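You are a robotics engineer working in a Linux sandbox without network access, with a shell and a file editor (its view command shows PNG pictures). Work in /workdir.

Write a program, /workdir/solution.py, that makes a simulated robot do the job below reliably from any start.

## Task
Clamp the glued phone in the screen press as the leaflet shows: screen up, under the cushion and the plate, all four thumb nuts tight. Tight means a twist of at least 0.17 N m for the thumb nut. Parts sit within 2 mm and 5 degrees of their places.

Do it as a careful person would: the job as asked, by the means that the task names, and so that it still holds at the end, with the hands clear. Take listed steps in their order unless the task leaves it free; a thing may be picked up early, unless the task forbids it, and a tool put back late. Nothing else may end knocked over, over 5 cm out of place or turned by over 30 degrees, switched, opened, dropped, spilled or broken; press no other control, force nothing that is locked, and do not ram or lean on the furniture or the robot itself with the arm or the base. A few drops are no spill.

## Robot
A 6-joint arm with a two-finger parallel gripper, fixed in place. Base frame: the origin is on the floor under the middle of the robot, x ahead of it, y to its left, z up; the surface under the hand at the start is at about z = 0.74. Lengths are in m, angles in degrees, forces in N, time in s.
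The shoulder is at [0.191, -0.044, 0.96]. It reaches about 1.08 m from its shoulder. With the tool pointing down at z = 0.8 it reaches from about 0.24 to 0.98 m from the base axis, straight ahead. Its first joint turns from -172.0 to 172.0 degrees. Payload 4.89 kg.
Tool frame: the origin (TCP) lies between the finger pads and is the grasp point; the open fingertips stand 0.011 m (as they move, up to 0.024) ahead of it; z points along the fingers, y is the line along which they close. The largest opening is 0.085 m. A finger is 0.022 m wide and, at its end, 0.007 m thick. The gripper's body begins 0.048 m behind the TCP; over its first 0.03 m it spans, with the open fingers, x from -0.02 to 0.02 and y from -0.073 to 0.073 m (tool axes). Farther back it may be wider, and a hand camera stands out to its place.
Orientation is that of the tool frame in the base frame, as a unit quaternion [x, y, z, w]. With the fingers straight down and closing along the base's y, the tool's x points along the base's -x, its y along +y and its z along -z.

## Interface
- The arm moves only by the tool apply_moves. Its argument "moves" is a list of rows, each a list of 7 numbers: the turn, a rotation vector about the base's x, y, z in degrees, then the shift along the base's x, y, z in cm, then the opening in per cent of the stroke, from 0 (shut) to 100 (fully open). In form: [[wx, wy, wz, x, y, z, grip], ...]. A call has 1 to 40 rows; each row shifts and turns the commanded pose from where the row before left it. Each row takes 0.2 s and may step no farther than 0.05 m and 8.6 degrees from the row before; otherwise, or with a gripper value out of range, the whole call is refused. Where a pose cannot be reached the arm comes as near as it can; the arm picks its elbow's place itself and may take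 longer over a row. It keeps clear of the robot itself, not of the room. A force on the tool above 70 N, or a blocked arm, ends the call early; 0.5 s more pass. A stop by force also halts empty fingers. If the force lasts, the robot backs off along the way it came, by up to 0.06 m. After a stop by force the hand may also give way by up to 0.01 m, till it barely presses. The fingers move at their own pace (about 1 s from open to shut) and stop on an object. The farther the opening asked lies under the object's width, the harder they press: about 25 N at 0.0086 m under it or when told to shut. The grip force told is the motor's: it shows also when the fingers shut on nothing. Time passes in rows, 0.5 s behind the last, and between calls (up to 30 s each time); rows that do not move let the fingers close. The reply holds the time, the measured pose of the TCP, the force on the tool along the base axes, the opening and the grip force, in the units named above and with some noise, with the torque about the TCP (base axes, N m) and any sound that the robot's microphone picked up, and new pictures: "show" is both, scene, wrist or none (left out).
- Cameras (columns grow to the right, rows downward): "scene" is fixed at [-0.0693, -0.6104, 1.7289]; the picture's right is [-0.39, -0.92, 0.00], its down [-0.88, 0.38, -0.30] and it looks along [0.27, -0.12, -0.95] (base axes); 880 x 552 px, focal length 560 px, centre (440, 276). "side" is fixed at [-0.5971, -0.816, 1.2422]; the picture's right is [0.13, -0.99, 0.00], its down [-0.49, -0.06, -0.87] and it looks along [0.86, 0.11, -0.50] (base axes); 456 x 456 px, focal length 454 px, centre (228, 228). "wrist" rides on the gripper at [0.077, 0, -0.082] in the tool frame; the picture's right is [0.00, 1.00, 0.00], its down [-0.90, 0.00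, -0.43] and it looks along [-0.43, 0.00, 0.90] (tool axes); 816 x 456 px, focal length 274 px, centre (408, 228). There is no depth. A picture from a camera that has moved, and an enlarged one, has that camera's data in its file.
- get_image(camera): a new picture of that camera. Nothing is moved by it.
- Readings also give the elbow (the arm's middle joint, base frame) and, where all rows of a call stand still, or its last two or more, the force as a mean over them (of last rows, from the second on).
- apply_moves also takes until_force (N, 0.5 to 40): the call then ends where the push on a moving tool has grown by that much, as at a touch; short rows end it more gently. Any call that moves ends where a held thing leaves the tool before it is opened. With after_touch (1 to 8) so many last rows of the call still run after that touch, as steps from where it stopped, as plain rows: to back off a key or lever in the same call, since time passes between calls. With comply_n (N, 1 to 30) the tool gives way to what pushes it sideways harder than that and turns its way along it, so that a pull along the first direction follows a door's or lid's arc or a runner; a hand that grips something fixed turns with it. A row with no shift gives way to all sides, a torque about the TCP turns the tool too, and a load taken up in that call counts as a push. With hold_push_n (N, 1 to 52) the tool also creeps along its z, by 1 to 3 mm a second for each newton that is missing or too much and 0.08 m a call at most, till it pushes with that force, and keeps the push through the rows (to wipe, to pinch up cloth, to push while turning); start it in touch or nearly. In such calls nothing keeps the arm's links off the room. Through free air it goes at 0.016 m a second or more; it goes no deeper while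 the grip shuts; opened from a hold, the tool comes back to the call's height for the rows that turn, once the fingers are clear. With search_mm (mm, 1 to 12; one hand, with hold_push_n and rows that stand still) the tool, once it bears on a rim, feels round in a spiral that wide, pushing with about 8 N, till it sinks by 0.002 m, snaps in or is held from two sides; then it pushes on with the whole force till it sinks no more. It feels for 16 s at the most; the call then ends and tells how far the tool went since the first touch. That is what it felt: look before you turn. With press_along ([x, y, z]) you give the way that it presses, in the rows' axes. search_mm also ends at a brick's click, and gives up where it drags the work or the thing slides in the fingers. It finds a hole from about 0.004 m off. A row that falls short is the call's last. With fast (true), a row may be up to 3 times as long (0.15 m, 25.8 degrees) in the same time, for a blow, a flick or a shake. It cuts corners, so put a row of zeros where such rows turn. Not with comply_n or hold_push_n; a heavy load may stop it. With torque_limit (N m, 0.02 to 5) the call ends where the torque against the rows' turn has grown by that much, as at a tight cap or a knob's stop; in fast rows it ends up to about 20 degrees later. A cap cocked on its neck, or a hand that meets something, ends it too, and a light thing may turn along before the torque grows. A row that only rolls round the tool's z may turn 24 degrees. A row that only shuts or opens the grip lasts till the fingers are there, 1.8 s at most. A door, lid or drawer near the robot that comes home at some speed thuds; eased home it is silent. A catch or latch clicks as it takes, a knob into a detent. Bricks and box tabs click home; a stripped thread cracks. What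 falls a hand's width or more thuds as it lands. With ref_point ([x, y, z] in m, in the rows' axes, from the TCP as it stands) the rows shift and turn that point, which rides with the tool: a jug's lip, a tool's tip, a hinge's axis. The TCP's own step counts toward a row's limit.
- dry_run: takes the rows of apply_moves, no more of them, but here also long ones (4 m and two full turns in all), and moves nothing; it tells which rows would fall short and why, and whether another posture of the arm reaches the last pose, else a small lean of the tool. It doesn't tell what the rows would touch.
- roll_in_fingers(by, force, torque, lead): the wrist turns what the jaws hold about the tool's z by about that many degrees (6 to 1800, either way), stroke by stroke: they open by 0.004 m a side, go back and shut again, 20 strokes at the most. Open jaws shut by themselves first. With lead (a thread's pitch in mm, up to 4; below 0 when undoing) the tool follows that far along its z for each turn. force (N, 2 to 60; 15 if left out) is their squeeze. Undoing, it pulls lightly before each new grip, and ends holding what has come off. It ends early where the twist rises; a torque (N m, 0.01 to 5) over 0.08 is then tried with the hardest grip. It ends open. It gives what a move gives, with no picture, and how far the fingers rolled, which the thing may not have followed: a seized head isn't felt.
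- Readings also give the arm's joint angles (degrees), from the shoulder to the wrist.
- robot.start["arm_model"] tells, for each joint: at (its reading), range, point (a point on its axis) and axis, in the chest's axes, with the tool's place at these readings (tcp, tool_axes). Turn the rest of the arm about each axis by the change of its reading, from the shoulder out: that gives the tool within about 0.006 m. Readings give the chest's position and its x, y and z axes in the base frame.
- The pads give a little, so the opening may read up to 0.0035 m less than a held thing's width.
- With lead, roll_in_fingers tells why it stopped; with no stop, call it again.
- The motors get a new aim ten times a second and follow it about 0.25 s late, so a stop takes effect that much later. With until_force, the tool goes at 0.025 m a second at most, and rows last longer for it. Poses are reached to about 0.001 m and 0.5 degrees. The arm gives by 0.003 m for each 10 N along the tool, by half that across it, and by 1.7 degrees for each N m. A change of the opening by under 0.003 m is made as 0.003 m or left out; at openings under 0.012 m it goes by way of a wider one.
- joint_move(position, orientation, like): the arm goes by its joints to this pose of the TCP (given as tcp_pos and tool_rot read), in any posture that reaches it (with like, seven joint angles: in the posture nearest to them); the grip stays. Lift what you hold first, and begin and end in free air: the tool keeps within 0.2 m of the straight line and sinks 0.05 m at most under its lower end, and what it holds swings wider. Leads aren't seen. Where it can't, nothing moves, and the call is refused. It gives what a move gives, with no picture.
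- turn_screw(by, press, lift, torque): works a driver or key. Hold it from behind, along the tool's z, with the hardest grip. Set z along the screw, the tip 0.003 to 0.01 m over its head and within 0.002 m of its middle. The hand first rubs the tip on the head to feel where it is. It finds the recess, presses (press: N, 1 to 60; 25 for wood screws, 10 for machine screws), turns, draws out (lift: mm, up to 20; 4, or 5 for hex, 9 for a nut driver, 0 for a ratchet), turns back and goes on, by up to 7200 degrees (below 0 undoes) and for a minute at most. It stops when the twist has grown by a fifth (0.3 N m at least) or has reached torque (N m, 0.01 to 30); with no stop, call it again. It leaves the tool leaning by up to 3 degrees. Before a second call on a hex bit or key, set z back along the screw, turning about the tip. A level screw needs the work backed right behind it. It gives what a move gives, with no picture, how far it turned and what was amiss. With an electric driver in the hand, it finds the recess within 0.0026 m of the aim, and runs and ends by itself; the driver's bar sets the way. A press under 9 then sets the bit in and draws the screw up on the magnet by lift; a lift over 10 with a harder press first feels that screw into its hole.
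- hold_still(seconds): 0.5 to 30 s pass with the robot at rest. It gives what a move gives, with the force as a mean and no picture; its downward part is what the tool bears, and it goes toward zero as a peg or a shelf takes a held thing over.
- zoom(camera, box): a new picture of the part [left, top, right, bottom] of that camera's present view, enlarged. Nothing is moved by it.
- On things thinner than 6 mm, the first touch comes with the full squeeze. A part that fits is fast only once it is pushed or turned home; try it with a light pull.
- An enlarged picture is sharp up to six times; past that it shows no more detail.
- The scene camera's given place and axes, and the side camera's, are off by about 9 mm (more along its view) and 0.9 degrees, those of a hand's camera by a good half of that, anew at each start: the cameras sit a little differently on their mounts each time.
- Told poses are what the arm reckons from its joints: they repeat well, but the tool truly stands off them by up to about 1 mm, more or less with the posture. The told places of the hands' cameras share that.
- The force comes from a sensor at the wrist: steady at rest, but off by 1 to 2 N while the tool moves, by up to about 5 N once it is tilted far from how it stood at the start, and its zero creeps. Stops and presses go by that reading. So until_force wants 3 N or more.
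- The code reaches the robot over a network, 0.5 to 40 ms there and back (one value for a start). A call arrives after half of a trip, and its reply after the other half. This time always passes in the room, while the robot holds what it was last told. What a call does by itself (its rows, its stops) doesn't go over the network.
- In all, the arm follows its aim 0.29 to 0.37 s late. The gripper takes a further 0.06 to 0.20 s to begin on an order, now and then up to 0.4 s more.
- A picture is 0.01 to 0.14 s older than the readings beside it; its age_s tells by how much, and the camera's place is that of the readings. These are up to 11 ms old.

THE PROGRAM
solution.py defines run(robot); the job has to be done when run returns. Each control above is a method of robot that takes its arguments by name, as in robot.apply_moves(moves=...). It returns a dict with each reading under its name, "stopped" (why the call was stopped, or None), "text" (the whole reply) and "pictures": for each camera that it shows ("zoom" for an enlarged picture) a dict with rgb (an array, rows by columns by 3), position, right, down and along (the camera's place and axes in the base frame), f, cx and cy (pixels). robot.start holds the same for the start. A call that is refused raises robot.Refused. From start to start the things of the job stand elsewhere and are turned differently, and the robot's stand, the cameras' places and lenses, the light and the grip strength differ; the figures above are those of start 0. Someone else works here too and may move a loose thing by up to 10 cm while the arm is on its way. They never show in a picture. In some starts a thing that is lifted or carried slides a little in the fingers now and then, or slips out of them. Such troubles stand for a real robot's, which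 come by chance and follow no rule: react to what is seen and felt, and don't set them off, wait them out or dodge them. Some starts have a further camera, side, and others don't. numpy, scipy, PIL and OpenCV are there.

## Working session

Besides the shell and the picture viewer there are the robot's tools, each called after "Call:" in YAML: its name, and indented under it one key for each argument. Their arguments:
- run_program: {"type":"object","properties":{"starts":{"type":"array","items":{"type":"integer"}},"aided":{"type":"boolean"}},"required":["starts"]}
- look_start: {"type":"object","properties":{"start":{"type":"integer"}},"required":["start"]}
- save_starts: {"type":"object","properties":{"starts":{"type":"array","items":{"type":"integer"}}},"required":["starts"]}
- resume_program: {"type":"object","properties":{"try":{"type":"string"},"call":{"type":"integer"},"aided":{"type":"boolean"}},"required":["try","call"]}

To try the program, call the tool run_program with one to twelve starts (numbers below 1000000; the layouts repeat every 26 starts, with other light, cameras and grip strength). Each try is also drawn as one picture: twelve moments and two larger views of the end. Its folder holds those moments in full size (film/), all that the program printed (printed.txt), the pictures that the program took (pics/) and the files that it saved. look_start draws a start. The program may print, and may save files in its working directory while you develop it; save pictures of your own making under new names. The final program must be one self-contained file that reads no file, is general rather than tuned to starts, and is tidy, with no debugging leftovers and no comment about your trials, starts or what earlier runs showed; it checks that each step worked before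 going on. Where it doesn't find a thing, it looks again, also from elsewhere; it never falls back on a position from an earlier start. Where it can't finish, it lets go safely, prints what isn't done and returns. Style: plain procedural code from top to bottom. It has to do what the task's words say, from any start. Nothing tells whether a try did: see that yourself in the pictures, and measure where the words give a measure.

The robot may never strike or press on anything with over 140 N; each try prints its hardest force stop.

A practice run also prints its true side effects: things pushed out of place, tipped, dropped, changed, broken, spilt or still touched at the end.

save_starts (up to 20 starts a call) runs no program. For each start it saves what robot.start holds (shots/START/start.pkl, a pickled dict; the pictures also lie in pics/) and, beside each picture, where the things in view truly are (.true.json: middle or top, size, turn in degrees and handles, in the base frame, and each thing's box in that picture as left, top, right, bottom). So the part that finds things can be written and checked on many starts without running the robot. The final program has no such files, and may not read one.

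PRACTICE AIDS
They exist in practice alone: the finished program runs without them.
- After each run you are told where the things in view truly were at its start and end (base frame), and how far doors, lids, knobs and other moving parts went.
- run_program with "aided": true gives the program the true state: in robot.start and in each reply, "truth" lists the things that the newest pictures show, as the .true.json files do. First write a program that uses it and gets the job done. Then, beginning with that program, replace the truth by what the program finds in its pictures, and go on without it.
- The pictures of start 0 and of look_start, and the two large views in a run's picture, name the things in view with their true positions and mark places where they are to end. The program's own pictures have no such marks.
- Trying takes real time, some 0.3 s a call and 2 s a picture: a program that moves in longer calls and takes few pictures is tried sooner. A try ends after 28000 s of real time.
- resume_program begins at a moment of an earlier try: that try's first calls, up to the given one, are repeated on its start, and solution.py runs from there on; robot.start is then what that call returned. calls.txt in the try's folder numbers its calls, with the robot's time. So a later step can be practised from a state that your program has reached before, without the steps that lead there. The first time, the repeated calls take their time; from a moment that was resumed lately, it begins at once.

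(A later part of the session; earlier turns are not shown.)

```bash
cd /workdir && ls && wc -l src/*.py
```

```text
__pycache__
an1.py
b30.py
b31.py
b32.py
ba.py
ba2.py
ba3.pkl
ba3.py
ba4.py
bench1.py
cs.py
devlib.py
e1.py
e2.py
e3.py
e30.py
e31.py
e32.py
e33.py
e4.py
e40.py
e41.py
e42.py
e43.py
e44.py
e5.py
e50.py
e51.py
ed.py
lg.sh
mk.sh
mkres.py
o1.txt
o2.txt
ov.py
pics
q6.pkl
r2.py
rect.py
runs
shots
solution.py
src
src_bak_0010
src_bak_1745
src_bak_1850
src_bak_2000
src_bak_2110
start0
stress.py
stress2.py
survey.py
survey.txt
survey2.py
t1.py
t10.py
t11.py
t12.py
t13.py
t14.py
t15.py
t16.py
t17.py
t18.py
t19.py
t2.py
t20.py
t21.py
t22.py
t23.py
t24.py
t25.py
t26.py
t27.py
t28.py
t29.py
t3.py
t30.py
t31.py
t32.py
t33.py
t34.py
t35.py
t36.py
t37.py
t4.py
t40.py
t41.py
t5.py
t6.py
t7.py
t8.py
t9.py
tl.sh
tw.py
v
x1.py
x10.py
x11.py
x12.py
x13.py
x2.py
x3.py
x4.py
x5.py
x6.py
x7.py
x8.py
x9.py
xlib.py
xlib2.py
xlib3.py
   56 src/dev.py
  298 src/p1.py
  407 src/p2.py
  335 src/p3.py
  567 src/p4.py
 1663 total
```

```bash
cd /workdir && cat src/p1.py src/p2.py
```

```text
"""Clamp the glued phone in the screen press.

Phone, cushion and plate go into the press in the leaflet's order. The four
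thumb nuts are then run down their studs and tightened crosswise.

Lengths are in metres and angles in degrees. A pose is a pair (position, axes);
a part's position is the middle of its underside, its x axis its long side.
"""
import cv2
import numpy as np
from scipy.ndimage import gaussian_filter1d, map_coordinates
from scipy.spatial.transform import Rotation

# ------------------------------------------------------------------ the parts

UP = np.array([0.0, 0.0, 1.0])
STUDS = [(0.0724, 0.0442), (-0.0724, -0.0442), (0.0724, -0.0442), (-0.0724, 0.0442)]
STUD_TOP = 0.053
PITCH = 0.001
FLAT = 30.0                 # a nut's rim has twelve flats
# Half length, half width and height.
SIZE = {"base": (0.09, 0.056, 0.053), "phone": (0.068, 0.0295, 0.010),
        "cushion": (0.068, 0.0295, 0.009), "plate": (0.086, 0.056, 0.032),
        "nut": (0.0125, 0.0125, 0.015)}
# Height of each part's underside over the bench, once it is in the press.
SEAT = {"phone": 0.0168, "cushion": 0.0268, "plate": 0.0358, "nut": 0.0438}
NUT_ON_TIP = 0.0495
RIM = 0.010                 # from the end of a nut's collar to the middle of its rim
# Width between the pads, and the fingertips' height over the part's underside.
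GRIP_WIDTH = {"phone": 0.059, "cushion": 0.058, "plate": 0.018, "nut": 0.025}
GRIP_HEIGHT = {"phone": 0.0012, "cushion": 0.0012, "plate": 0.011, "nut": 0.0035}
# The leaflets stand on boards that lean backwards.
BOARD_LENGTH, BOARD_LEAN = 0.306, 30.0
WALL = 0.17                 # the wall runs at least so far behind the boards' feet

FIRM, TIGHT = 0.15, 0.19    # N m; the job asks for 0.17 at least

# ------------------------------------------------------------------ the robot

STROKE = 0.0853
UPPER_ARM, FOREARM, WRIST_SIDE, WRIST_LINK, HAND = 0.425, 0.392, 0.134, 0.1, 0.242
ROLL_LIMIT = 160.0          # working range of the last joint
TRAVEL = 0.105              # the TCP's height over the bench between places
TIPPING_LEAN = 60           # how far the fingers lean to take a nut that has fallen over
MAST = (-0.075, -0.174)     # the camera mast on the robot's stand
BESIDE_MAST = -103.0        # below this angle of the first joint the elbow is beside it
TUCKED = [-10.0, 0.0, 100.0, 90.0, 90.0]    # joints 2 to 6 with the hand drawn in and high

state = {}


class Mishap(Exception):
    """A step didn't work."""


# ------------------------------------------------------------------- geometry

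def direction(angle):
    return np.array([np.cos(np.radians(angle)), np.sin(np.radians(angle)), 0.0])


def bearing(vector):
    return np.degrees(np.arctan2(vector[1], vector[0]))


def wrap(angle):
    return (angle + 180.0) % 360.0 - 180.0


def turned(vector):
    """The matrix of a rotation vector in degrees."""
    return Rotation.from_rotvec(vector, degrees=True).as_matrix()


def rotation_between(start, end):
    return Rotation.from_matrix(end @ start.T).as_rotvec(degrees=True)


def tipping(start, end):
    """The smallest rotation vector that takes one unit vector to another."""
    axis = np.cross(start, end)
    size = np.linalg.norm(axis)
    return axis / max(size, 1e-9) * np.degrees(np.arctan2(size, start @ end))


def tilt_of(pose):
    return np.degrees(np.arccos(np.clip(pose[1][2, 2], -1, 1)))


def on_rim(pose):
    return 45 < tilt_of(pose) < 135


def compose(outer, inner):
    return outer[0] + outer[1] @ inner[0], outer[1] @ inner[1]


def invert(pose):
    return -pose[1].T @ pose[0], pose[1].T


def shifted(pose, shift):
    return pose[0] + shift, pose[1]


def nudged(pose, change):
    """The pose moved in its own axes by three lengths and three angles (radians)."""
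    return compose(pose, (change[:3], Rotation.from_rotvec(change[3:6]).as_matrix()))


def at_height(point, height):
    return np.array([point[0], point[1], state["bench"] + height])


def lying(point, yaw, height=0.0):
    return at_height(point, height), turned(UP * yaw)


def rim_height(tilt):
    return np.interp(tilt, [0, 90, 180], [RIM, SIZE["nut"][0], SIZE["nut"][2] - RIM])


def tipped(pose, tilt):
    """A nut's pose after it is tipped back from this one: onto its rim at 90, onto its top at 180."""
    axes = pose[1] @ turned([0.0, -tilt, 0.0])
    return pose[0] + rim_height(tilt) * UP - RIM * axes[:, 2], axes


def apart(a, b):
    """Distance seen from above."""
    return np.hypot(a[0] - b[0], a[1] - b[1])


def tool_axes(heading, lean=0.0):
    """Fingers down, the camera's side towards heading; lean tips the fingers that way."""
    x = direction(heading)
    return np.stack([x, np.cross(-UP, x), -UP], 1) @ turned([0.0, lean, 0.0])


def finger_length(opening):
    """How far the fingertips stand ahead of the TCP."""
    return np.interp(opening, [0.025, 0.0384, 0.0584, 0.0724, STROKE],
                     [0.0241, 0.0228, 0.0197, 0.0158, 0.0109])


def corners(kind, pose):
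    x, y, z = SIZE[kind]
    return [pose[0] + pose[1] @ [i * x, j * y, k * z] for i in (-1, 1) for j in (-1, 1) for k in (0, 1)]


def tool_pose():
    return np.array(state["reading"]["tcp_pos"]), Rotation.from_quat(state["reading"]["tool_rot"]).as_matrix()


def joints():
    return np.array(state["reading"]["joint angles"])


def height_of(pose):
    return pose[0][2] - state["bench"]


def lift_of(kind, pose):
    """How far over the bench the part's lowest corner is."""
    return min(corner[2] for corner in corners(kind, pose)) - state["bench"]


def yaw_of(pose):
    return bearing(pose[1][:, 0])


def stud_place(index, height=0.0):
    return compose(state["base"], (np.array([*STUDS[index], height]), np.eye(3)))[0]


# -------------------------------------------------------- reach and clearance

def arm_for(pose):
    """First joint, last joint, stretch (shoulder to wrist) and balls that cover the arm; the last five, the gripper."""
    position, axes = pose
    hub = state["hub"]
    wrist = position - HAND * axes[:, 2]
    swing = bearing(wrist - hub) - np.degrees(np.arcsin(min(1.0, WRIST_SIDE / apart(wrist, hub))))
    side = direction(swing + 90)
    link = np.cross(axes[:, 2], side)
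    link /= np.linalg.norm(link)
    roll = np.degrees(np.arctan2(link @ axes[:, 1], -link @ axes[:, 0]))
    forearm_end = wrist - WRIST_LINK * link - WRIST_SIDE * side
    span = forearm_end - hub
    stretch = np.linalg.norm(span)
    along = min(UPPER_ARM, (stretch ** 2 + UPPER_ARM ** 2 - FOREARM ** 2) / (2 * stretch))
    elbow = hub + (along * span + np.sqrt(UPPER_ARM ** 2 - along ** 2) * np.cross(span, side)) / stretch
    balls = [(wrist, 0.062), (wrist - WRIST_LINK * link, 0.062), (forearm_end, 0.062), (elbow, 0.07)]
    balls += [(forearm_end + share * (elbow - forearm_end), 0.05) for share in (0.15, 0.3, 0.45, 0.6, 0.8)]
    for x, y, z, radius in ((0.077, 0, -0.082, 0.022), (0, 0, -0.16, 0.048), (0, 0, -0.09, 0.055),
                            (0, 0.055, -0.045, 0.022), (0, -0.055, -0.045, 0.022), (0, 0, 0, 0.02)):
        balls.append((position + axes @ [x, y, z], radius))
    return swing, roll, stretch, balls


def board_distance(points):
    """Distance of points from the nearest leaflet board or the wall; what is under a board counts as in it."""
    nearest = np.full(len(points), 1.0)
    for foot, _, _, facing in state["boards"][:1]:
        nearest = (points - foot) @ facing + WALL
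    for foot, along, length, facing in state["boards"]:
        slope = UP * np.cos(np.radians(BOARD_LEAN)) - facing * np.sin(np.radians(BOARD_LEAN))
        normal = facing * np.cos(np.radians(BOARD_LEAN)) + UP * np.sin(np.radians(BOARD_LEAN))
        u, v, w = ((points - foot) @ axis for axis in (along, slope, normal))
        outside = [u - np.clip(u, 0, length), v - np.clip(v, 0, BOARD_LENGTH), np.maximum(w, 0)]
        nearest = np.minimum(nearest, np.linalg.norm(outside, axis=0))
    return nearest


def clearance(pose):
    """The room that the arm and what it holds have from the boards, the wall, the mast and the bench."""
    balls = arm_for(pose)[3]
    low = min(centre[2] - radius for centre, radius in balls[:-5]) - state["bench"] - 0.02
    if state["held"]:
        kind, grip = state["held"]
        balls += [(corner, 0.0) for corner in corners(kind, compose(pose, grip))]
    centres, radii = map(np.array, zip(*balls))
    return min(low, np.min(np.minimum(board_distance(centres), apart(centres.T, MAST) - 0.007) - radii))


def leeway(pose):
    """The clearance, or what is left of the arm's reach if that is less."""
    return min(clearance(pose), 0.82 - arm_for(pose)[2])


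def workable(pose):
    _, roll, stretch, _ = arm_for(pose)
    return abs(roll) < 171 and 0.2 < stretch < 0.808 and clearance(pose) > 0.012


def hand_points(pose, opening):
    """Points on the fingers, their knuckles, the gripper's body and the camera."""
    z, across, along, side = (part.ravel() for part in np.meshgrid(
        np.arange(finger_length(opening), -0.11, -0.008), [0, 0.5, 1], [-1, 0, 1], [-1, 1]))
    x = along * np.interp(z, [-0.08, -0.048, -0.015], [0.045, 0.02, 0.012])
    y = opening / 2 + across * np.interp(z, [-0.05, -0.02, 0.0, 0.024], [0.045, 0.026, 0.016, 0.008])
    camera = np.mgrid[0.06:0.101:0.01, -0.02:0.021:0.01, -0.1:-0.059:0.02].reshape(3, -1).T
    return pose[0] + np.vstack([np.stack([x, side * np.minimum(y, 0.073), z], 1), camera]) @ pose[1].T


def in_press(points):
    """Which points lie in the press as it is now built up, or very near it."""
    x, y, z = np.abs((points - state["base"][0]) @ state["base"][1]).T
    body, from_stud = (x < 0.094) & (y < 0.06), np.hypot(x - STUDS[0][0], y - STUDS[0][1])
    if "plate" not in state["done"]:
        return body & (z < 0.034) | (from_stud < 0.009) & (z < 0.056)
    return body & (z < 0.045) | ((from_stud < 0.018) | (x < 0.033) & (y < 0.014)) & (z < 0.07)


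def above(pose):
    return at_height(pose[0], TRAVEL), pose[1]


def approachable(pose):
    return workable(above(pose)) and workable(pose)


def with_roll(point, roll):
    """The upright tool pose at a point that has the last joint at this angle."""
    return point, tool_axes(arm_for((point, tool_axes(0)))[0] + 180 - roll)


def inward(point):
    """The level direction to where the arm works at ease: half stretched, and away from boards and mast."""
    easy = state["hub"] + 0.55 * direction(max(bearing(state["middle"] - state["hub"]), -70))
    return direction(bearing(easy + sum(0.08 * board[3] for board in state["boards"][:1]) - point))


def drawn_in(point, roll):
    """The upright pose with this roll that is nearest to the point and workable."""
    for back in np.arange(0, 0.4, 0.01):
        pose = with_roll(point + back * inward(point), roll)
        if workable(pose):
            return pose
    raise Mishap("a place is out of reach")


def effort(pose):
    """A cost for choosing among poses: little roll from here, much room from the boards."""
    roll = abs(arm_for(pose)[1] - joints()[6])
    return roll / 360 + 40 * max(0.0, 0.04 - clearance(pose))


def pose_at(angles):
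    """The tool's pose for these joint angles."""
    model, chest = state["robot"].start["arm_model"], state["chest"]
    pose = np.array(model["tcp"]), Rotation.from_matrix(np.array(model["tool_axes"]).T).as_matrix()
    for angle, at, point, axis in reversed(list(zip(angles, model["at"], model["point"], model["axis"]))):
        turn = turned(np.array(axis) * (angle - at))
        pose = compose((point - turn @ point, turn), pose)
    return compose(chest, pose)


# ------------------------------------------------------------------- pictures

def picture_from(data):
    axes = np.stack([data["right"], data["down"], data["along"]], 1).astype(float)
    return {"rgb": data["rgb"].astype(np.float32), "size": np.array(data["rgb"].shape[1::-1]),
            "f": data["f"], "centre": np.array([data["cx"], data["cy"]]),
            "pose": (np.array(data["position"], float), Rotation.from_matrix(axes).as_matrix())}


def scene_picture():
    picture = picture_from(state["robot"].get_image(camera="scene")["pictures"]["scene"])
    picture["pose"] = shifted(picture["pose"], state["scene_error"])
    picture["arm"] = arm_for(tool_pose())[3]
    return picture


def camera_at(tool):
    """The hand camera as it truly stands with the tool at this pose."""
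    return dict(state["lens"], tool=tool, opening=state["reading"]["gripper_width"],
                pose=nudged(compose(tool, state["mount"]), state["mount_error"]))


def wrist_picture(points=None):
    """A picture from the hand, enlarged so that it just holds the points if any are given."""
    if points is None:
        data = state["robot"].get_image(camera="wrist")["pictures"]["wrist"]
    else:
        size = state["lens"]["size"]
        pixels = np.clip(project(camera_at(tool_pose()), np.array(points))[0], 0, size)
        half = size * np.clip(np.max((np.ptp(pixels, axis=0) + 30) / size), 1 / 5, 1) / 2
        middle = np.clip((pixels.min(0) + pixels.max(0)) / 2, half, size - half)
        box = [int(round(value)) for value in (*(middle - half), *(middle + half))]
        data = state["robot"].zoom(camera="wrist", box=box)["pictures"]["zoom"]
    picture = picture_from(data)
    camera = camera_at(compose(picture["pose"], invert(state["mount"])))
    return dict(picture, tool=camera["tool"], opening=camera["opening"], pose=camera["pose"])


def project(picture, points):
    """Pixel places and depths of points."""
    local = (points - picture["pose"][0]) @ picture["pose"][1]
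    depth = np.maximum(local[..., 2], 1e-3)
    return picture["centre"] + picture["f"] * local[..., :2] / depth[..., None], depth


def in_view(picture, points):
    """Which points lie in the picture and are not hidden by the robot or by what it holds."""
    pixels, _ = project(picture, points)
    seen = np.all((pixels > 3) & (pixels < picture["size"] - 3), -1)
    eye = picture["pose"][0]
    rays = points - eye
    for centre, radius in picture.get("arm", []):
        seen &= np.linalg.norm(np.cross(rays, centre - eye), axis=-1) > \
            (radius + 0.025) * np.linalg.norm(rays, axis=-1)
    if "tool" in picture:
        position, axes = picture["tool"]
        start, way = (eye - position) @ axes, rays @ axes
        gap, tip = picture["opening"] / 2, finger_length(picture["opening"])
        for x in (0.011, 0.0, -0.011):
            share = (x - start[0]) / np.minimum(way[..., 0], -1e-6)
            y, z = np.abs(start[1] + share * way[..., 1]), start[2] + share * way[..., 2]
            outer = gap + np.interp(z, [-0.04, -0.015, 0.008, tip], [0.075, 0.035, 0.016, 0.010])
            finger = (z < tip + 0.002) & (y > gap - 0.0005) & (y < outer)
            seen &= (share > 1) | ~(finger | (z < -0.036))
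    if "held" in picture:
        kind, (position, axes) = picture["held"]
        start, way = (eye - position) @ axes, rays @ axes
        for z in (0.0, 0.01):
            spot = start[:2] + way[..., :2] * ((z - start[2]) / way[..., 2:])
< truncated lines 368-446 >
...best, best_yaw = np.zeros(seen.shape, np.float32), np.zeros(seen.shape)
    for yaw in [0] if kind == "nut" else range(0, 180, 5):
        c, s, _ = direction(yaw)
        u, v = (np.hypot(x, y),) * 2 if kind == "nut" else (np.abs(c * x + s * y), np.abs(c * y - s * x))
        score = 1.0
        for view, (_, inner, outer) in zip(views, bands):
            band = (u < outer[0]) & (v < outer[1]) & ((u >= inner[0]) | (v >= inner[1]))
            kernel = (band / band.sum()).astype(np.float32)
            mean, share = (cv2.filter2D(image, -1, kernel, borderType=cv2.BORDER_CONSTANT)
                           for image in (view, seen.astype(np.float32)))
            score = score * mean / np.maximum(share, 0.75)
        best_yaw[score > best] = yaw
        best = np.maximum(best, score)
    found = []
    while best.max() > 0.42 and len(found) < 12:
        peak = np.unravel_index(best.argmax(), best.shape)
        if on_open_bench(points[peak]):
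            found.append((best[peak], lying(points[peak], best_yaw[peak], lift)))
        best[apart(points.transpose(2, 0, 1), points[peak]) < 1.5 * SIZE[kind][0]] = 0
    return found


def match_on_rim(picture, guess):
    """The pose of a nut that stands on its rim near the guess, and how well its outline agrees, from 0 to 1."""
    cell, eye, middle = 0.0004, picture["pose"][0], guess[0] + RIM * guess[1][:, 2]
    points, _, mapped = top_view(picture, middle, 0.03, cell, middle[2] - state["bench"])
    yellow, results = mapped(colour_layers(picture)["yellow"]), []
    for heading in range(0, 360, 4):
        pose, drawn = tipped(lying(middle, heading, lift_of("nut", guess)), 90), np.zeros_like(yellow)
        for radius, ends in ((0.0123, (0.0053, 0.0147)), (0.0075, (0.0, 0.005))):
            ring = np.array([radius * direction(angle) + z * UP for angle in range(0, 360, 15) for z in ends])
            rays = pose[0] + ring @ pose[1].T - eye
            cells = (eye + rays * (middle[2] - eye[2]) / rays[:, 2:] - points[0, 0])[:, :2] / cell
            cv2.fillConvexPoly(drawn, cv2.convexHull(np.round(cells).astype(np.int32)), 1.0)
        errors = cv2.matchTemplate(yellow, drawn[25:-25, 25:-25], cv2.TM_SQDIFF) / drawn.sum()
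        row, column = np.unravel_index(errors.argmin(), errors.shape)
        results.append((shifted(pose, cell * np.array([column - 25, row - 25, 0])), 1 - 3 * errors.min()))
    return max(results, key=lambda result: result[1])


def has_own_colour(picture, kind, pose):
    """Whether the picture shows a part's top at this pose: a plain orange cushion, a blank screen or a dark handle."""
    halves = np.abs(HANDLE[:, :2]).max(0) if kind == "plate" else SIZE[kind][:2]
    x, y = np.meshgrid(*[np.linspace(-0.85, 0.85, 20) * half for half in halves])
    points = pose[0] + np.stack([x, y, np.full_like(x, SIZE[kind][2])], -1) @ pose[1].T
    columns, rows = project(picture, points[in_view(picture, points)])[0].astype(int).T
    blue, bench, yellow = (colour_layers(picture)[name][rows, columns].sum() for name in ("blue", "bench", "yellow"))
    return yellow > 0.8 * len(rows) if kind == "cushion" else blue + bench + yellow < 0.08 * len(rows)


def on_open_bench(point):
    """Within the bench's outline and not where a leaflet's drawings appear."""
    for foot, along, length, facing in state["boards"]:
        behind, offset = (foot - point) @ facing, (point - foot) @ along
        if behind > 0.005 and -0.3 * behind < offset < length + 0.3 * behind:
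            return False
    return cv2.pointPolygonTest(state["outline"], (float(point[0]), float(point[1])), False) > 0


def scene_middle(picture):
    eye, axes = picture["pose"]
    return eye + axes[:, 2] * (state["bench"] - eye[2]) / axes[2, 2]


def longest_run(points, cell):
    """The longest unbroken straight run among the points: their indices in order, and its direction."""
    run, way = [], None
    for angle in range(180):
        along, across = points @ direction(angle), points @ direction(angle + 90)
        counts, levels = np.histogram(across, np.arange(across.min(), across.max() + 3 * cell, cell))
        line = np.flatnonzero(np.abs(across - levels[np.argmax(counts[1:] + counts[:-1]) + 1]) < 1.3 * cell)
        line = line[np.argsort(along[line])]
        piece = max(np.split(line, np.flatnonzero(np.diff(along[line]) > 0.06) + 1), key=len)
        if len(piece) > len(run):
            run, way = piece, direction(angle)
    return run, way


def survey_bench(picture):
    """Notes the bench's outline and the foot lines of the leaflet boards that face the work."""
    cell, middle, layers = 0.004, scene_middle(picture), colour_layers(picture)
    points, seen, mapped = top_view(picture, middle, 0.8, cell, 0.0)
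    bench = cv2.morphologyEx((mapped(layers["bench"]) > 0.5).astype(np.uint8), cv2.MORPH_OPEN, np.ones((5, 5)))
    _, labels, stats, _ = cv2.connectedComponentsWithStats(bench)
    bench = (stats[labels, cv2.CC_STAT_AREA] * cell ** 2 > 0.02) & (bench > 0)
    if not bench.any():
        raise Mishap("the scene camera doesn't show the bench")
    state["outline"] = cv2.convexHull(points[bench][:, :2].astype(np.float32))
    white = cv2.morphologyEx((mapped(layers["white"]) > 0.5).astype(np.uint8), cv2.MORPH_CLOSE, np.ones((5, 5)))
    border = (white > cv2.erode(white, np.ones((3, 3)))) & (cv2.dilate(bench.astype(np.uint8), np.ones((9, 9))) > 0)
    left, boards = points[border], []
    while len(left) > 25:
        run, along = longest_run(left, cell)
        if len(run) < 22:
            break
        foot, facing = left[run[0]], np.cross(UP, along)
        length = (left[run[-1]] - foot) @ along
        foot = foot + facing * np.mean((left[run] - foot) @ facing)
        u, v = np.meshgrid(np.linspace(0.1, 0.9, 20) * length, np.linspace(0.01, 0.16, 16))

        def behind(image, way):
            cells = (foot + u[..., None] * along - v[..., None] * way - points[0, 0]) / cell
            return map_coordinates(image.astype(float), [cells[..., 1], cells[..., 0]], order=0).sum()

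        if behind(bench, facing) > behind(bench, -facing):
            facing = -facing
        in_line = not boards or (facing @ boards[0][3] > 0.85 and (foot - boards[0][0]) @ boards[0][3] < 0.17)
        if in_line and behind(white, facing) > 0.3 * behind(seen, facing):
            boards.append((foot - 0.01 * along, along, length + 0.02, facing))
        left = np.delete(left, run, 0)
    state["boards"] = boards


def note_clutter(picture):
    """Updates the map of what covers the bench."""
    _, seen, mapped = top_view(picture, state["middle"], 0.7, 0.005, 0.0)
    state["clutter"][seen] = mapped(1 - colour_layers(picture)["bench"])[seen]


def clutter_at(points):
    cells = (np.asarray(points)[..., :2] - state["middle"][:2] + 0.7) / 0.005
    return ramp(map_coordinates(state["clutter"], [cells[..., 1], cells[..., 0]], order=1, cval=1.0), 0.4, 0.8)


# ------------------------------------------------------ fitting parts by edges

# Weights on red, green and blue, and on their logarithms, whose differences shadows don't change.
DARK, GREY, BLACK = (0, -1, 0, 0, 0, 0), (0, 0, 0, 1, -2, 1), (0, -0.3, 0, 0.5, -1.2, 0.5)
BLUE, NOT_BLUE = (-0.7, 0, 0.7, 0, 0, 0), (0.3, -0.3, -0.7, 0, 0, 0)
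BRASS, NOT_BRASS = (0.88, 0, -0.45, 0, 0, 0), (-0.88, 0, 0.45, 0, 0, 0)
YELLOW = (0.3, 0, -0.15, 0.35, 0.35, -0.7)
ORANGE, GLASS, STEEL = (0.7, -0.35, -0.35, 0, 0, 0), (0, -0.5, 1.3, 0, 0, 0), (1, 0, -0.3, 0, 0, 0)


def rim(half_x, half_y, radius, low, top, colour, keep=None, gap=0.003):
    """Samples round a rounded block, one a row: x, y, outward normal, low and top height, and
    the colour weights that fall on leaving the block. A low of nan leaves out the near side."""
    rows = []
    for quarter in range(4):
        out, along = direction(90 * quarter)[:2], direction(90 * quarter + 90)[:2]
        depth, length = (half_x, half_y) if quarter % 2 == 0 else (half_y, half_x)
        for offset in np.arange(-(length - radius) + gap / 2, length - radius, gap):
            rows.append([*(depth * out + offset * along), *out])
        count = int(np.pi / 2 * radius / gap)
        for angle in (np.arange(count) + 0.5) * 90 / max(count, 1):
            normal = direction(90 * quarter + angle)[:2]
            rows.append([*((depth - radius) * out + (length - radius) * along + radius * normal), *normal])
    return np.array([[*row, low, top, *colour] for row in rows if keep is None or keep(*row[:2])])


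SLAB = rim(0.0897, 0.0557, 0.006, 0.0113, 0.0131, GREY)
HANDLE = rim(0.0279, 0.0089, 0.004, 0.008, 0.0313, DARK, gap=0.002)
BORE = rim(0.00315, 0.00315, 0.00315, 0.015, 0.015, NOT_BRASS, gap=0.0008)
EDGES = {
    "base": np.vstack([SLAB, rim(0.0741, 0.0351, 0.002, 0.016, 0.017, BLUE,
                                 keep=lambda x, y: abs(x) < 0.04 or abs(y) < 0.007)]),
    "phone": rim(0.0677, 0.029, 0.006, 0.001, 0.0095, BLACK),
    "cushion": rim(0.0678, 0.0293, 0.006, 0.0005, 0.0088, ORANGE),
    "plate": np.vstack([HANDLE, rim(0.0859, 0.0557, 0.001, np.nan, 0.008, GLASS, gap=0.004)]),
    "nut": np.vstack([BORE, rim(0.01175, 0.01175, 0.01175, np.nan, 0.0147, BRASS, gap=0.0015)])}
# The outline of a loose nut that stands upright, and of one that lies on its top.
LOOSE_NUT = [np.vstack([BORE, rim(0.0122, 0.0122, 0.0122, low, low + 0.009, YELLOW, gap=0.0015)])
             for low in (0.0055, 0.0005)]
STUD = rim(0.003, 0.003, 0.003, STUD_TOP - 0.002, STUD_TOP - 0.002, STEEL, gap=0.0008)
# The parts as they show in the press, and the press as it shows with 0 to 3 parts in it.
SEATED = dict(EDGES, phone=rim(0.0677, 0.029, 0.006, 0.001, 0.0095, NOT_BLUE))
PRESS = [EDGES["base"], SLAB, SLAB, EDGES["plate"] + SEAT["plate"] * np.isin(range(12), (4, 5))]

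# How far a fit may stray along and about the part's axes (metres and radians).
ON_BENCH = np.array([0.02, 0.02, 1e-5, 1e-5, 1e-5, 0.2])
LEVEL = np.array([0.02, 0.02, 0.02, 1e-5, 1e-5, 0.2])
ANYWHERE = np.array([0.02, 0.02, 0.02, 0.15, 0.15, 0.2])
IN_HAND = np.array([0.006, 0.001, 0.002, 0.01, 0.1, 0.02])
NUT_IN_HAND = np.array([0.006, 0.001, 0.002, 0.003, 0.006, 1e-5])
NEAR_SEAT = np.array([0.005, 0.005, 0.003, 0.02, 0.02, 0.1])
ON_STUD = np.array([0.01, 0.01, 0.0003, 1e-5, 1e-5, 1e-5])


def mark_edges(picture, edges, pose, reach):
    """Looks across each visible edge sample, up to reach, for the step in colour.
    Gives the samples (part's axes), the pixels found, the way across, which were found
    and which lie on the part's ends."""
    eye = compose(invert(pose), picture["pose"])[0]
    near_side = np.sum((eye[:2] - edges[:, :2]) * edges[:, 2:4], 1) > 0
    samples = np.column_stack([edges[:, :2], np.where(near_side, edges[:, 4], edges[:, 5])])
    use = np.isfinite(samples[:, 2])
    use[use] = in_view(picture, pose[0] + samples[use] @ pose[1].T)
    edges, samples = edges[use], samples[use]
    ends = np.abs(edges[:, 2]) > np.abs(edges[:, 3])
    if len(samples) < 6:
        return samples, samples[:, :2], samples[:, :2], np.zeros_like(ends), ends
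    points = pose[0] + samples @ pose[1].T
    pixels, depth = project(picture, points)
    along = project(picture, points + 1e-4 * (edges[:, [3, 2]] * [-1, 1]) @ pose[1][:, :2].T)[0] - pixels
    along /= np.linalg.norm(along, axis=1, keepdims=True)
    across = along[:, ::-1] * [-1, 1]
    span = np.clip(reach * picture["f"] / depth, 1.5, 80)
    steps = np.arange(-np.ceil(span.max()) - 4, np.ceil(span.max()) + 4.1, 0.5)
    grid = pixels[:, None, None] + steps[None, :, None, None] * across[:, None, None] + \
        np.arange(-3, 4)[None, None, :, None] * along[:, None, None]
    colours = cv2.remap(picture["rgb"], (grid.reshape(len(grid), -1, 2) - 0.5).astype(np.float32), None,
                        cv2.INTER_LINEAR, borderMode=cv2.BORDER_REPLICATE)
    colours = colours.reshape(*grid.shape[:3], 3).mean(2)
    profile = np.einsum("nsc,nc->ns", np.dstack([colours, 100 * np.log(colours + 12)]), edges[:, 6:])
    fall = -2 * gaussian_filter1d(profile, 2.0, axis=1, order=1)
    peaks = (fall >= np.roll(fall, 1, 1)) & (fall > np.roll(fall, -1, 1)) & (np.abs(steps) <= span[:, None])
    rating = np.where(peaks & (fall > 1.8), np.sqrt(np.abs(fall)) * (1 - 0.5 * (steps / span[:, None]) ** 2), 0)
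    rows, best = np.arange(len(rating)), np.clip(rating.argmax(1), 1, len(steps) - 2)
    before, top, after = (fall[rows, best + k] for k in (-1, 0, 1))
    offset = steps[best] + 0.25 * np.clip((after - before) / np.maximum(2 * top - before - after, 1e-6), -1, 1)
    return samples, pixels + offset[:, None] * across, across, rating.max(1) > 0, ends


def edge_misfit(picture, pose, marks):
    """How far, in metres, each edge that was found lies from where the pose puts it."""
    samples, pixels, across, found, _ = marks
    expected, depth = project(picture, pose[0] + samples[found] @ pose[1].T)
    return np.sum((expected - pixels[found]) * across[found], 1) * depth / picture["f"]


def solve(misfit, values, slack, scale, trust=30):
    """Robust least squares. The values keep near zero within slack; the misfits count as trust readings."""
    for _ in range(5):
        errors = misfit(values)
        slopes = np.stack([(misfit(values + 1e-6 * unit) - errors) / 1e-6 for unit in np.eye(len(values))], 1)
        weights = trust / max(len(errors), 1) / 0.0003 ** 2 / (1 + (errors / scale) ** 2) ** 2
        values = values - np.linalg.solve(slopes.T * weights @ slopes + np.diag(slack ** -2),
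                                          slopes.T * weights @ errors + values / slack ** 2)
    return values


def fit(picture, edges, guess, slack, reach):
    """Fits the edges to the picture from a guess that is right to within reach.
    Gives the pose and the share of the visible edges that agree with it; ends count as much as sides."""
    change = np.zeros(6)
    while True:
        marks = mark_edges(picture, edges, nudged(guess, change), reach)
        if marks[3].sum() < 6:
            return guess, 0.0
        change = solve(lambda values: edge_misfit(picture, nudged(guess, values), marks), change, slack, reach / 2)
        if reach < 0.001:
            break
        reach *= 0.6
    pose = nudged(guess, change)
    grain = np.linalg.norm(pose[0] - picture["pose"][0]) / picture["f"]
    agree, ends = marks[3].copy(), marks[4]
    agree[marks[3]] = np.abs(edge_misfit(picture, pose, marks)) < 0.0003 + 0.4 * grain
    return pose, np.sqrt(np.prod([agree[group].sum() / max(group.sum(), 6) for group in (ends, ~ends)]))


def fit_around(picture, edges, guess, slack, reach):
    """Like fit, but as long as little agrees it also starts from places round the guess."""
    best = fit(picture, edges, guess, slack, reach)
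    for angle in (0, 180, 90, 270, 45, 225, 135, 315):
        if best[1] < 0.75:
            other = fit(picture, edges, shifted(guess, 1.5 * reach * direction(yaw_of(guess) + angle)), slack, reach)
            best = other if other[1] > best[1] + 0.05 else best
    return best
```

```bash
cd /workdir && sed -n 1,90p src/p2.py
```

```text
# ------------------------------------------------------------------- pictures

def picture_from(data):
    axes = np.stack([data["right"], data["down"], data["along"]], 1).astype(float)
    return {"rgb": data["rgb"].astype(np.float32), "size": np.array(data["rgb"].shape[1::-1]),
            "f": data["f"], "centre": np.array([data["cx"], data["cy"]]),
            "pose": (np.array(data["position"], float), Rotation.from_matrix(axes).as_matrix())}


def scene_picture():
    picture = picture_from(state["robot"].get_image(camera="scene")["pictures"]["scene"])
    picture["pose"] = shifted(picture["pose"], state["scene_error"])
    picture["arm"] = arm_for(tool_pose())[3]
    return picture


def camera_at(tool):
    """The hand camera as it truly stands with the tool at this pose."""
    return dict(state["lens"], tool=tool, opening=state["reading"]["gripper_width"],
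                pose=nudged(compose(tool, state["mount"]), state["mount_error"]))


def wrist_picture(points=None):
    """A picture from the hand, enlarged so that it just holds the points if any are given."""
    if points is None:
        data = state["robot"].get_image(camera="wrist")["pictures"]["wrist"]
    else:
        size = state["lens"]["size"]
        pixels = np.clip(project(camera_at(tool_pose()), np.array(points))[0], 0, size)
        half = size * np.clip(np.max((np.ptp(pixels, axis=0) + 30) / size), 1 / 5, 1) / 2
        middle = np.clip((pixels.min(0) + pixels.max(0)) / 2, half, size - half)
        box = [int(round(value)) for value in (*(middle - half), *(middle + half))]
        data = state["robot"].zoom(camera="wrist", box=box)["pictures"]["zoom"]
    picture = picture_from(data)
    camera = camera_at(compose(picture["pose"], invert(state["mount"])))
    return dict(picture, tool=camera["tool"], opening=camera["opening"], pose=camera["pose"])


def project(picture, points):
    """Pixel places and depths of points."""
    local = (points - picture["pose"][0]) @ picture["pose"][1]
    depth = np.maximum(local[..., 2], 1e-3)
    return picture["centre"] + picture["f"] * local[..., :2] / depth[..., None], depth


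def in_view(picture, points):
    """Which points lie in the picture and are not hidden by the robot or by what it holds."""
    pixels, _ = project(picture, points)
    seen = np.all((pixels > 3) & (pixels < picture["size"] - 3), -1)
    eye = picture["pose"][0]
    rays = points - eye
    for centre, radius in picture.get("arm", []):
        seen &= np.linalg.norm(np.cross(rays, centre - eye), axis=-1) > \
            (radius + 0.025) * np.linalg.norm(rays, axis=-1)
    if "tool" in picture:
        position, axes = picture["tool"]
        start, way = (eye - position) @ axes, rays @ axes
        gap, tip = picture["opening"] / 2, finger_length(picture["opening"])
        for x in (0.011, 0.0, -0.011):
            share = (x - start[0]) / np.minimum(way[..., 0], -1e-6)
            y, z = np.abs(start[1] + share * way[..., 1]), start[2] + share * way[..., 2]
            outer = gap + np.interp(z, [-0.04, -0.015, 0.008, tip], [0.075, 0.035, 0.016, 0.010])
            finger = (z < tip + 0.002) & (y > gap - 0.0005) & (y < outer)
            seen &= (share > 1) | ~(finger | (z < -0.036))
    if "held" in picture:
        kind, (position, axes) = picture["held"]
        start, way = (eye - position) @ axes, rays @ axes
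        for z in (0.0, 0.01):
            spot = start[:2] + way[..., :2] * ((z - start[2]) / way[..., 2:])
            seen &= np.any(np.abs(spot) > np.array(SIZE[kind][:2]) + 0.002, -1)
    return seen


# ----------------------------------------------------- finding parts by colour

def ramp(value, zero, one):
    return np.clip((value - zero) / (one - zero), 0, 1).astype(np.float32)


def colour_layers(picture):
    """How well each pixel fits each material. Colours are taken relative to the green bench."""
    if "layers" not in picture:
        level = np.log(cv2.GaussianBlur(picture["rgb"], (0, 0), 1.0) + 12)
        red, blue, light = level[..., 0] - level[..., 1], level[..., 2] - level[..., 1], level[..., 1]
        bench = (red + blue < -0.2) & (red < -0.05) & (blue < -0.06) & (blue > -0.4) & (light > np.log(50))
        if not bench.any():
            bench[:] = True
        red, blue, light = (part - np.median(part[bench]) for part in (red, blue, light))

        def near(r, b, full, none):
```

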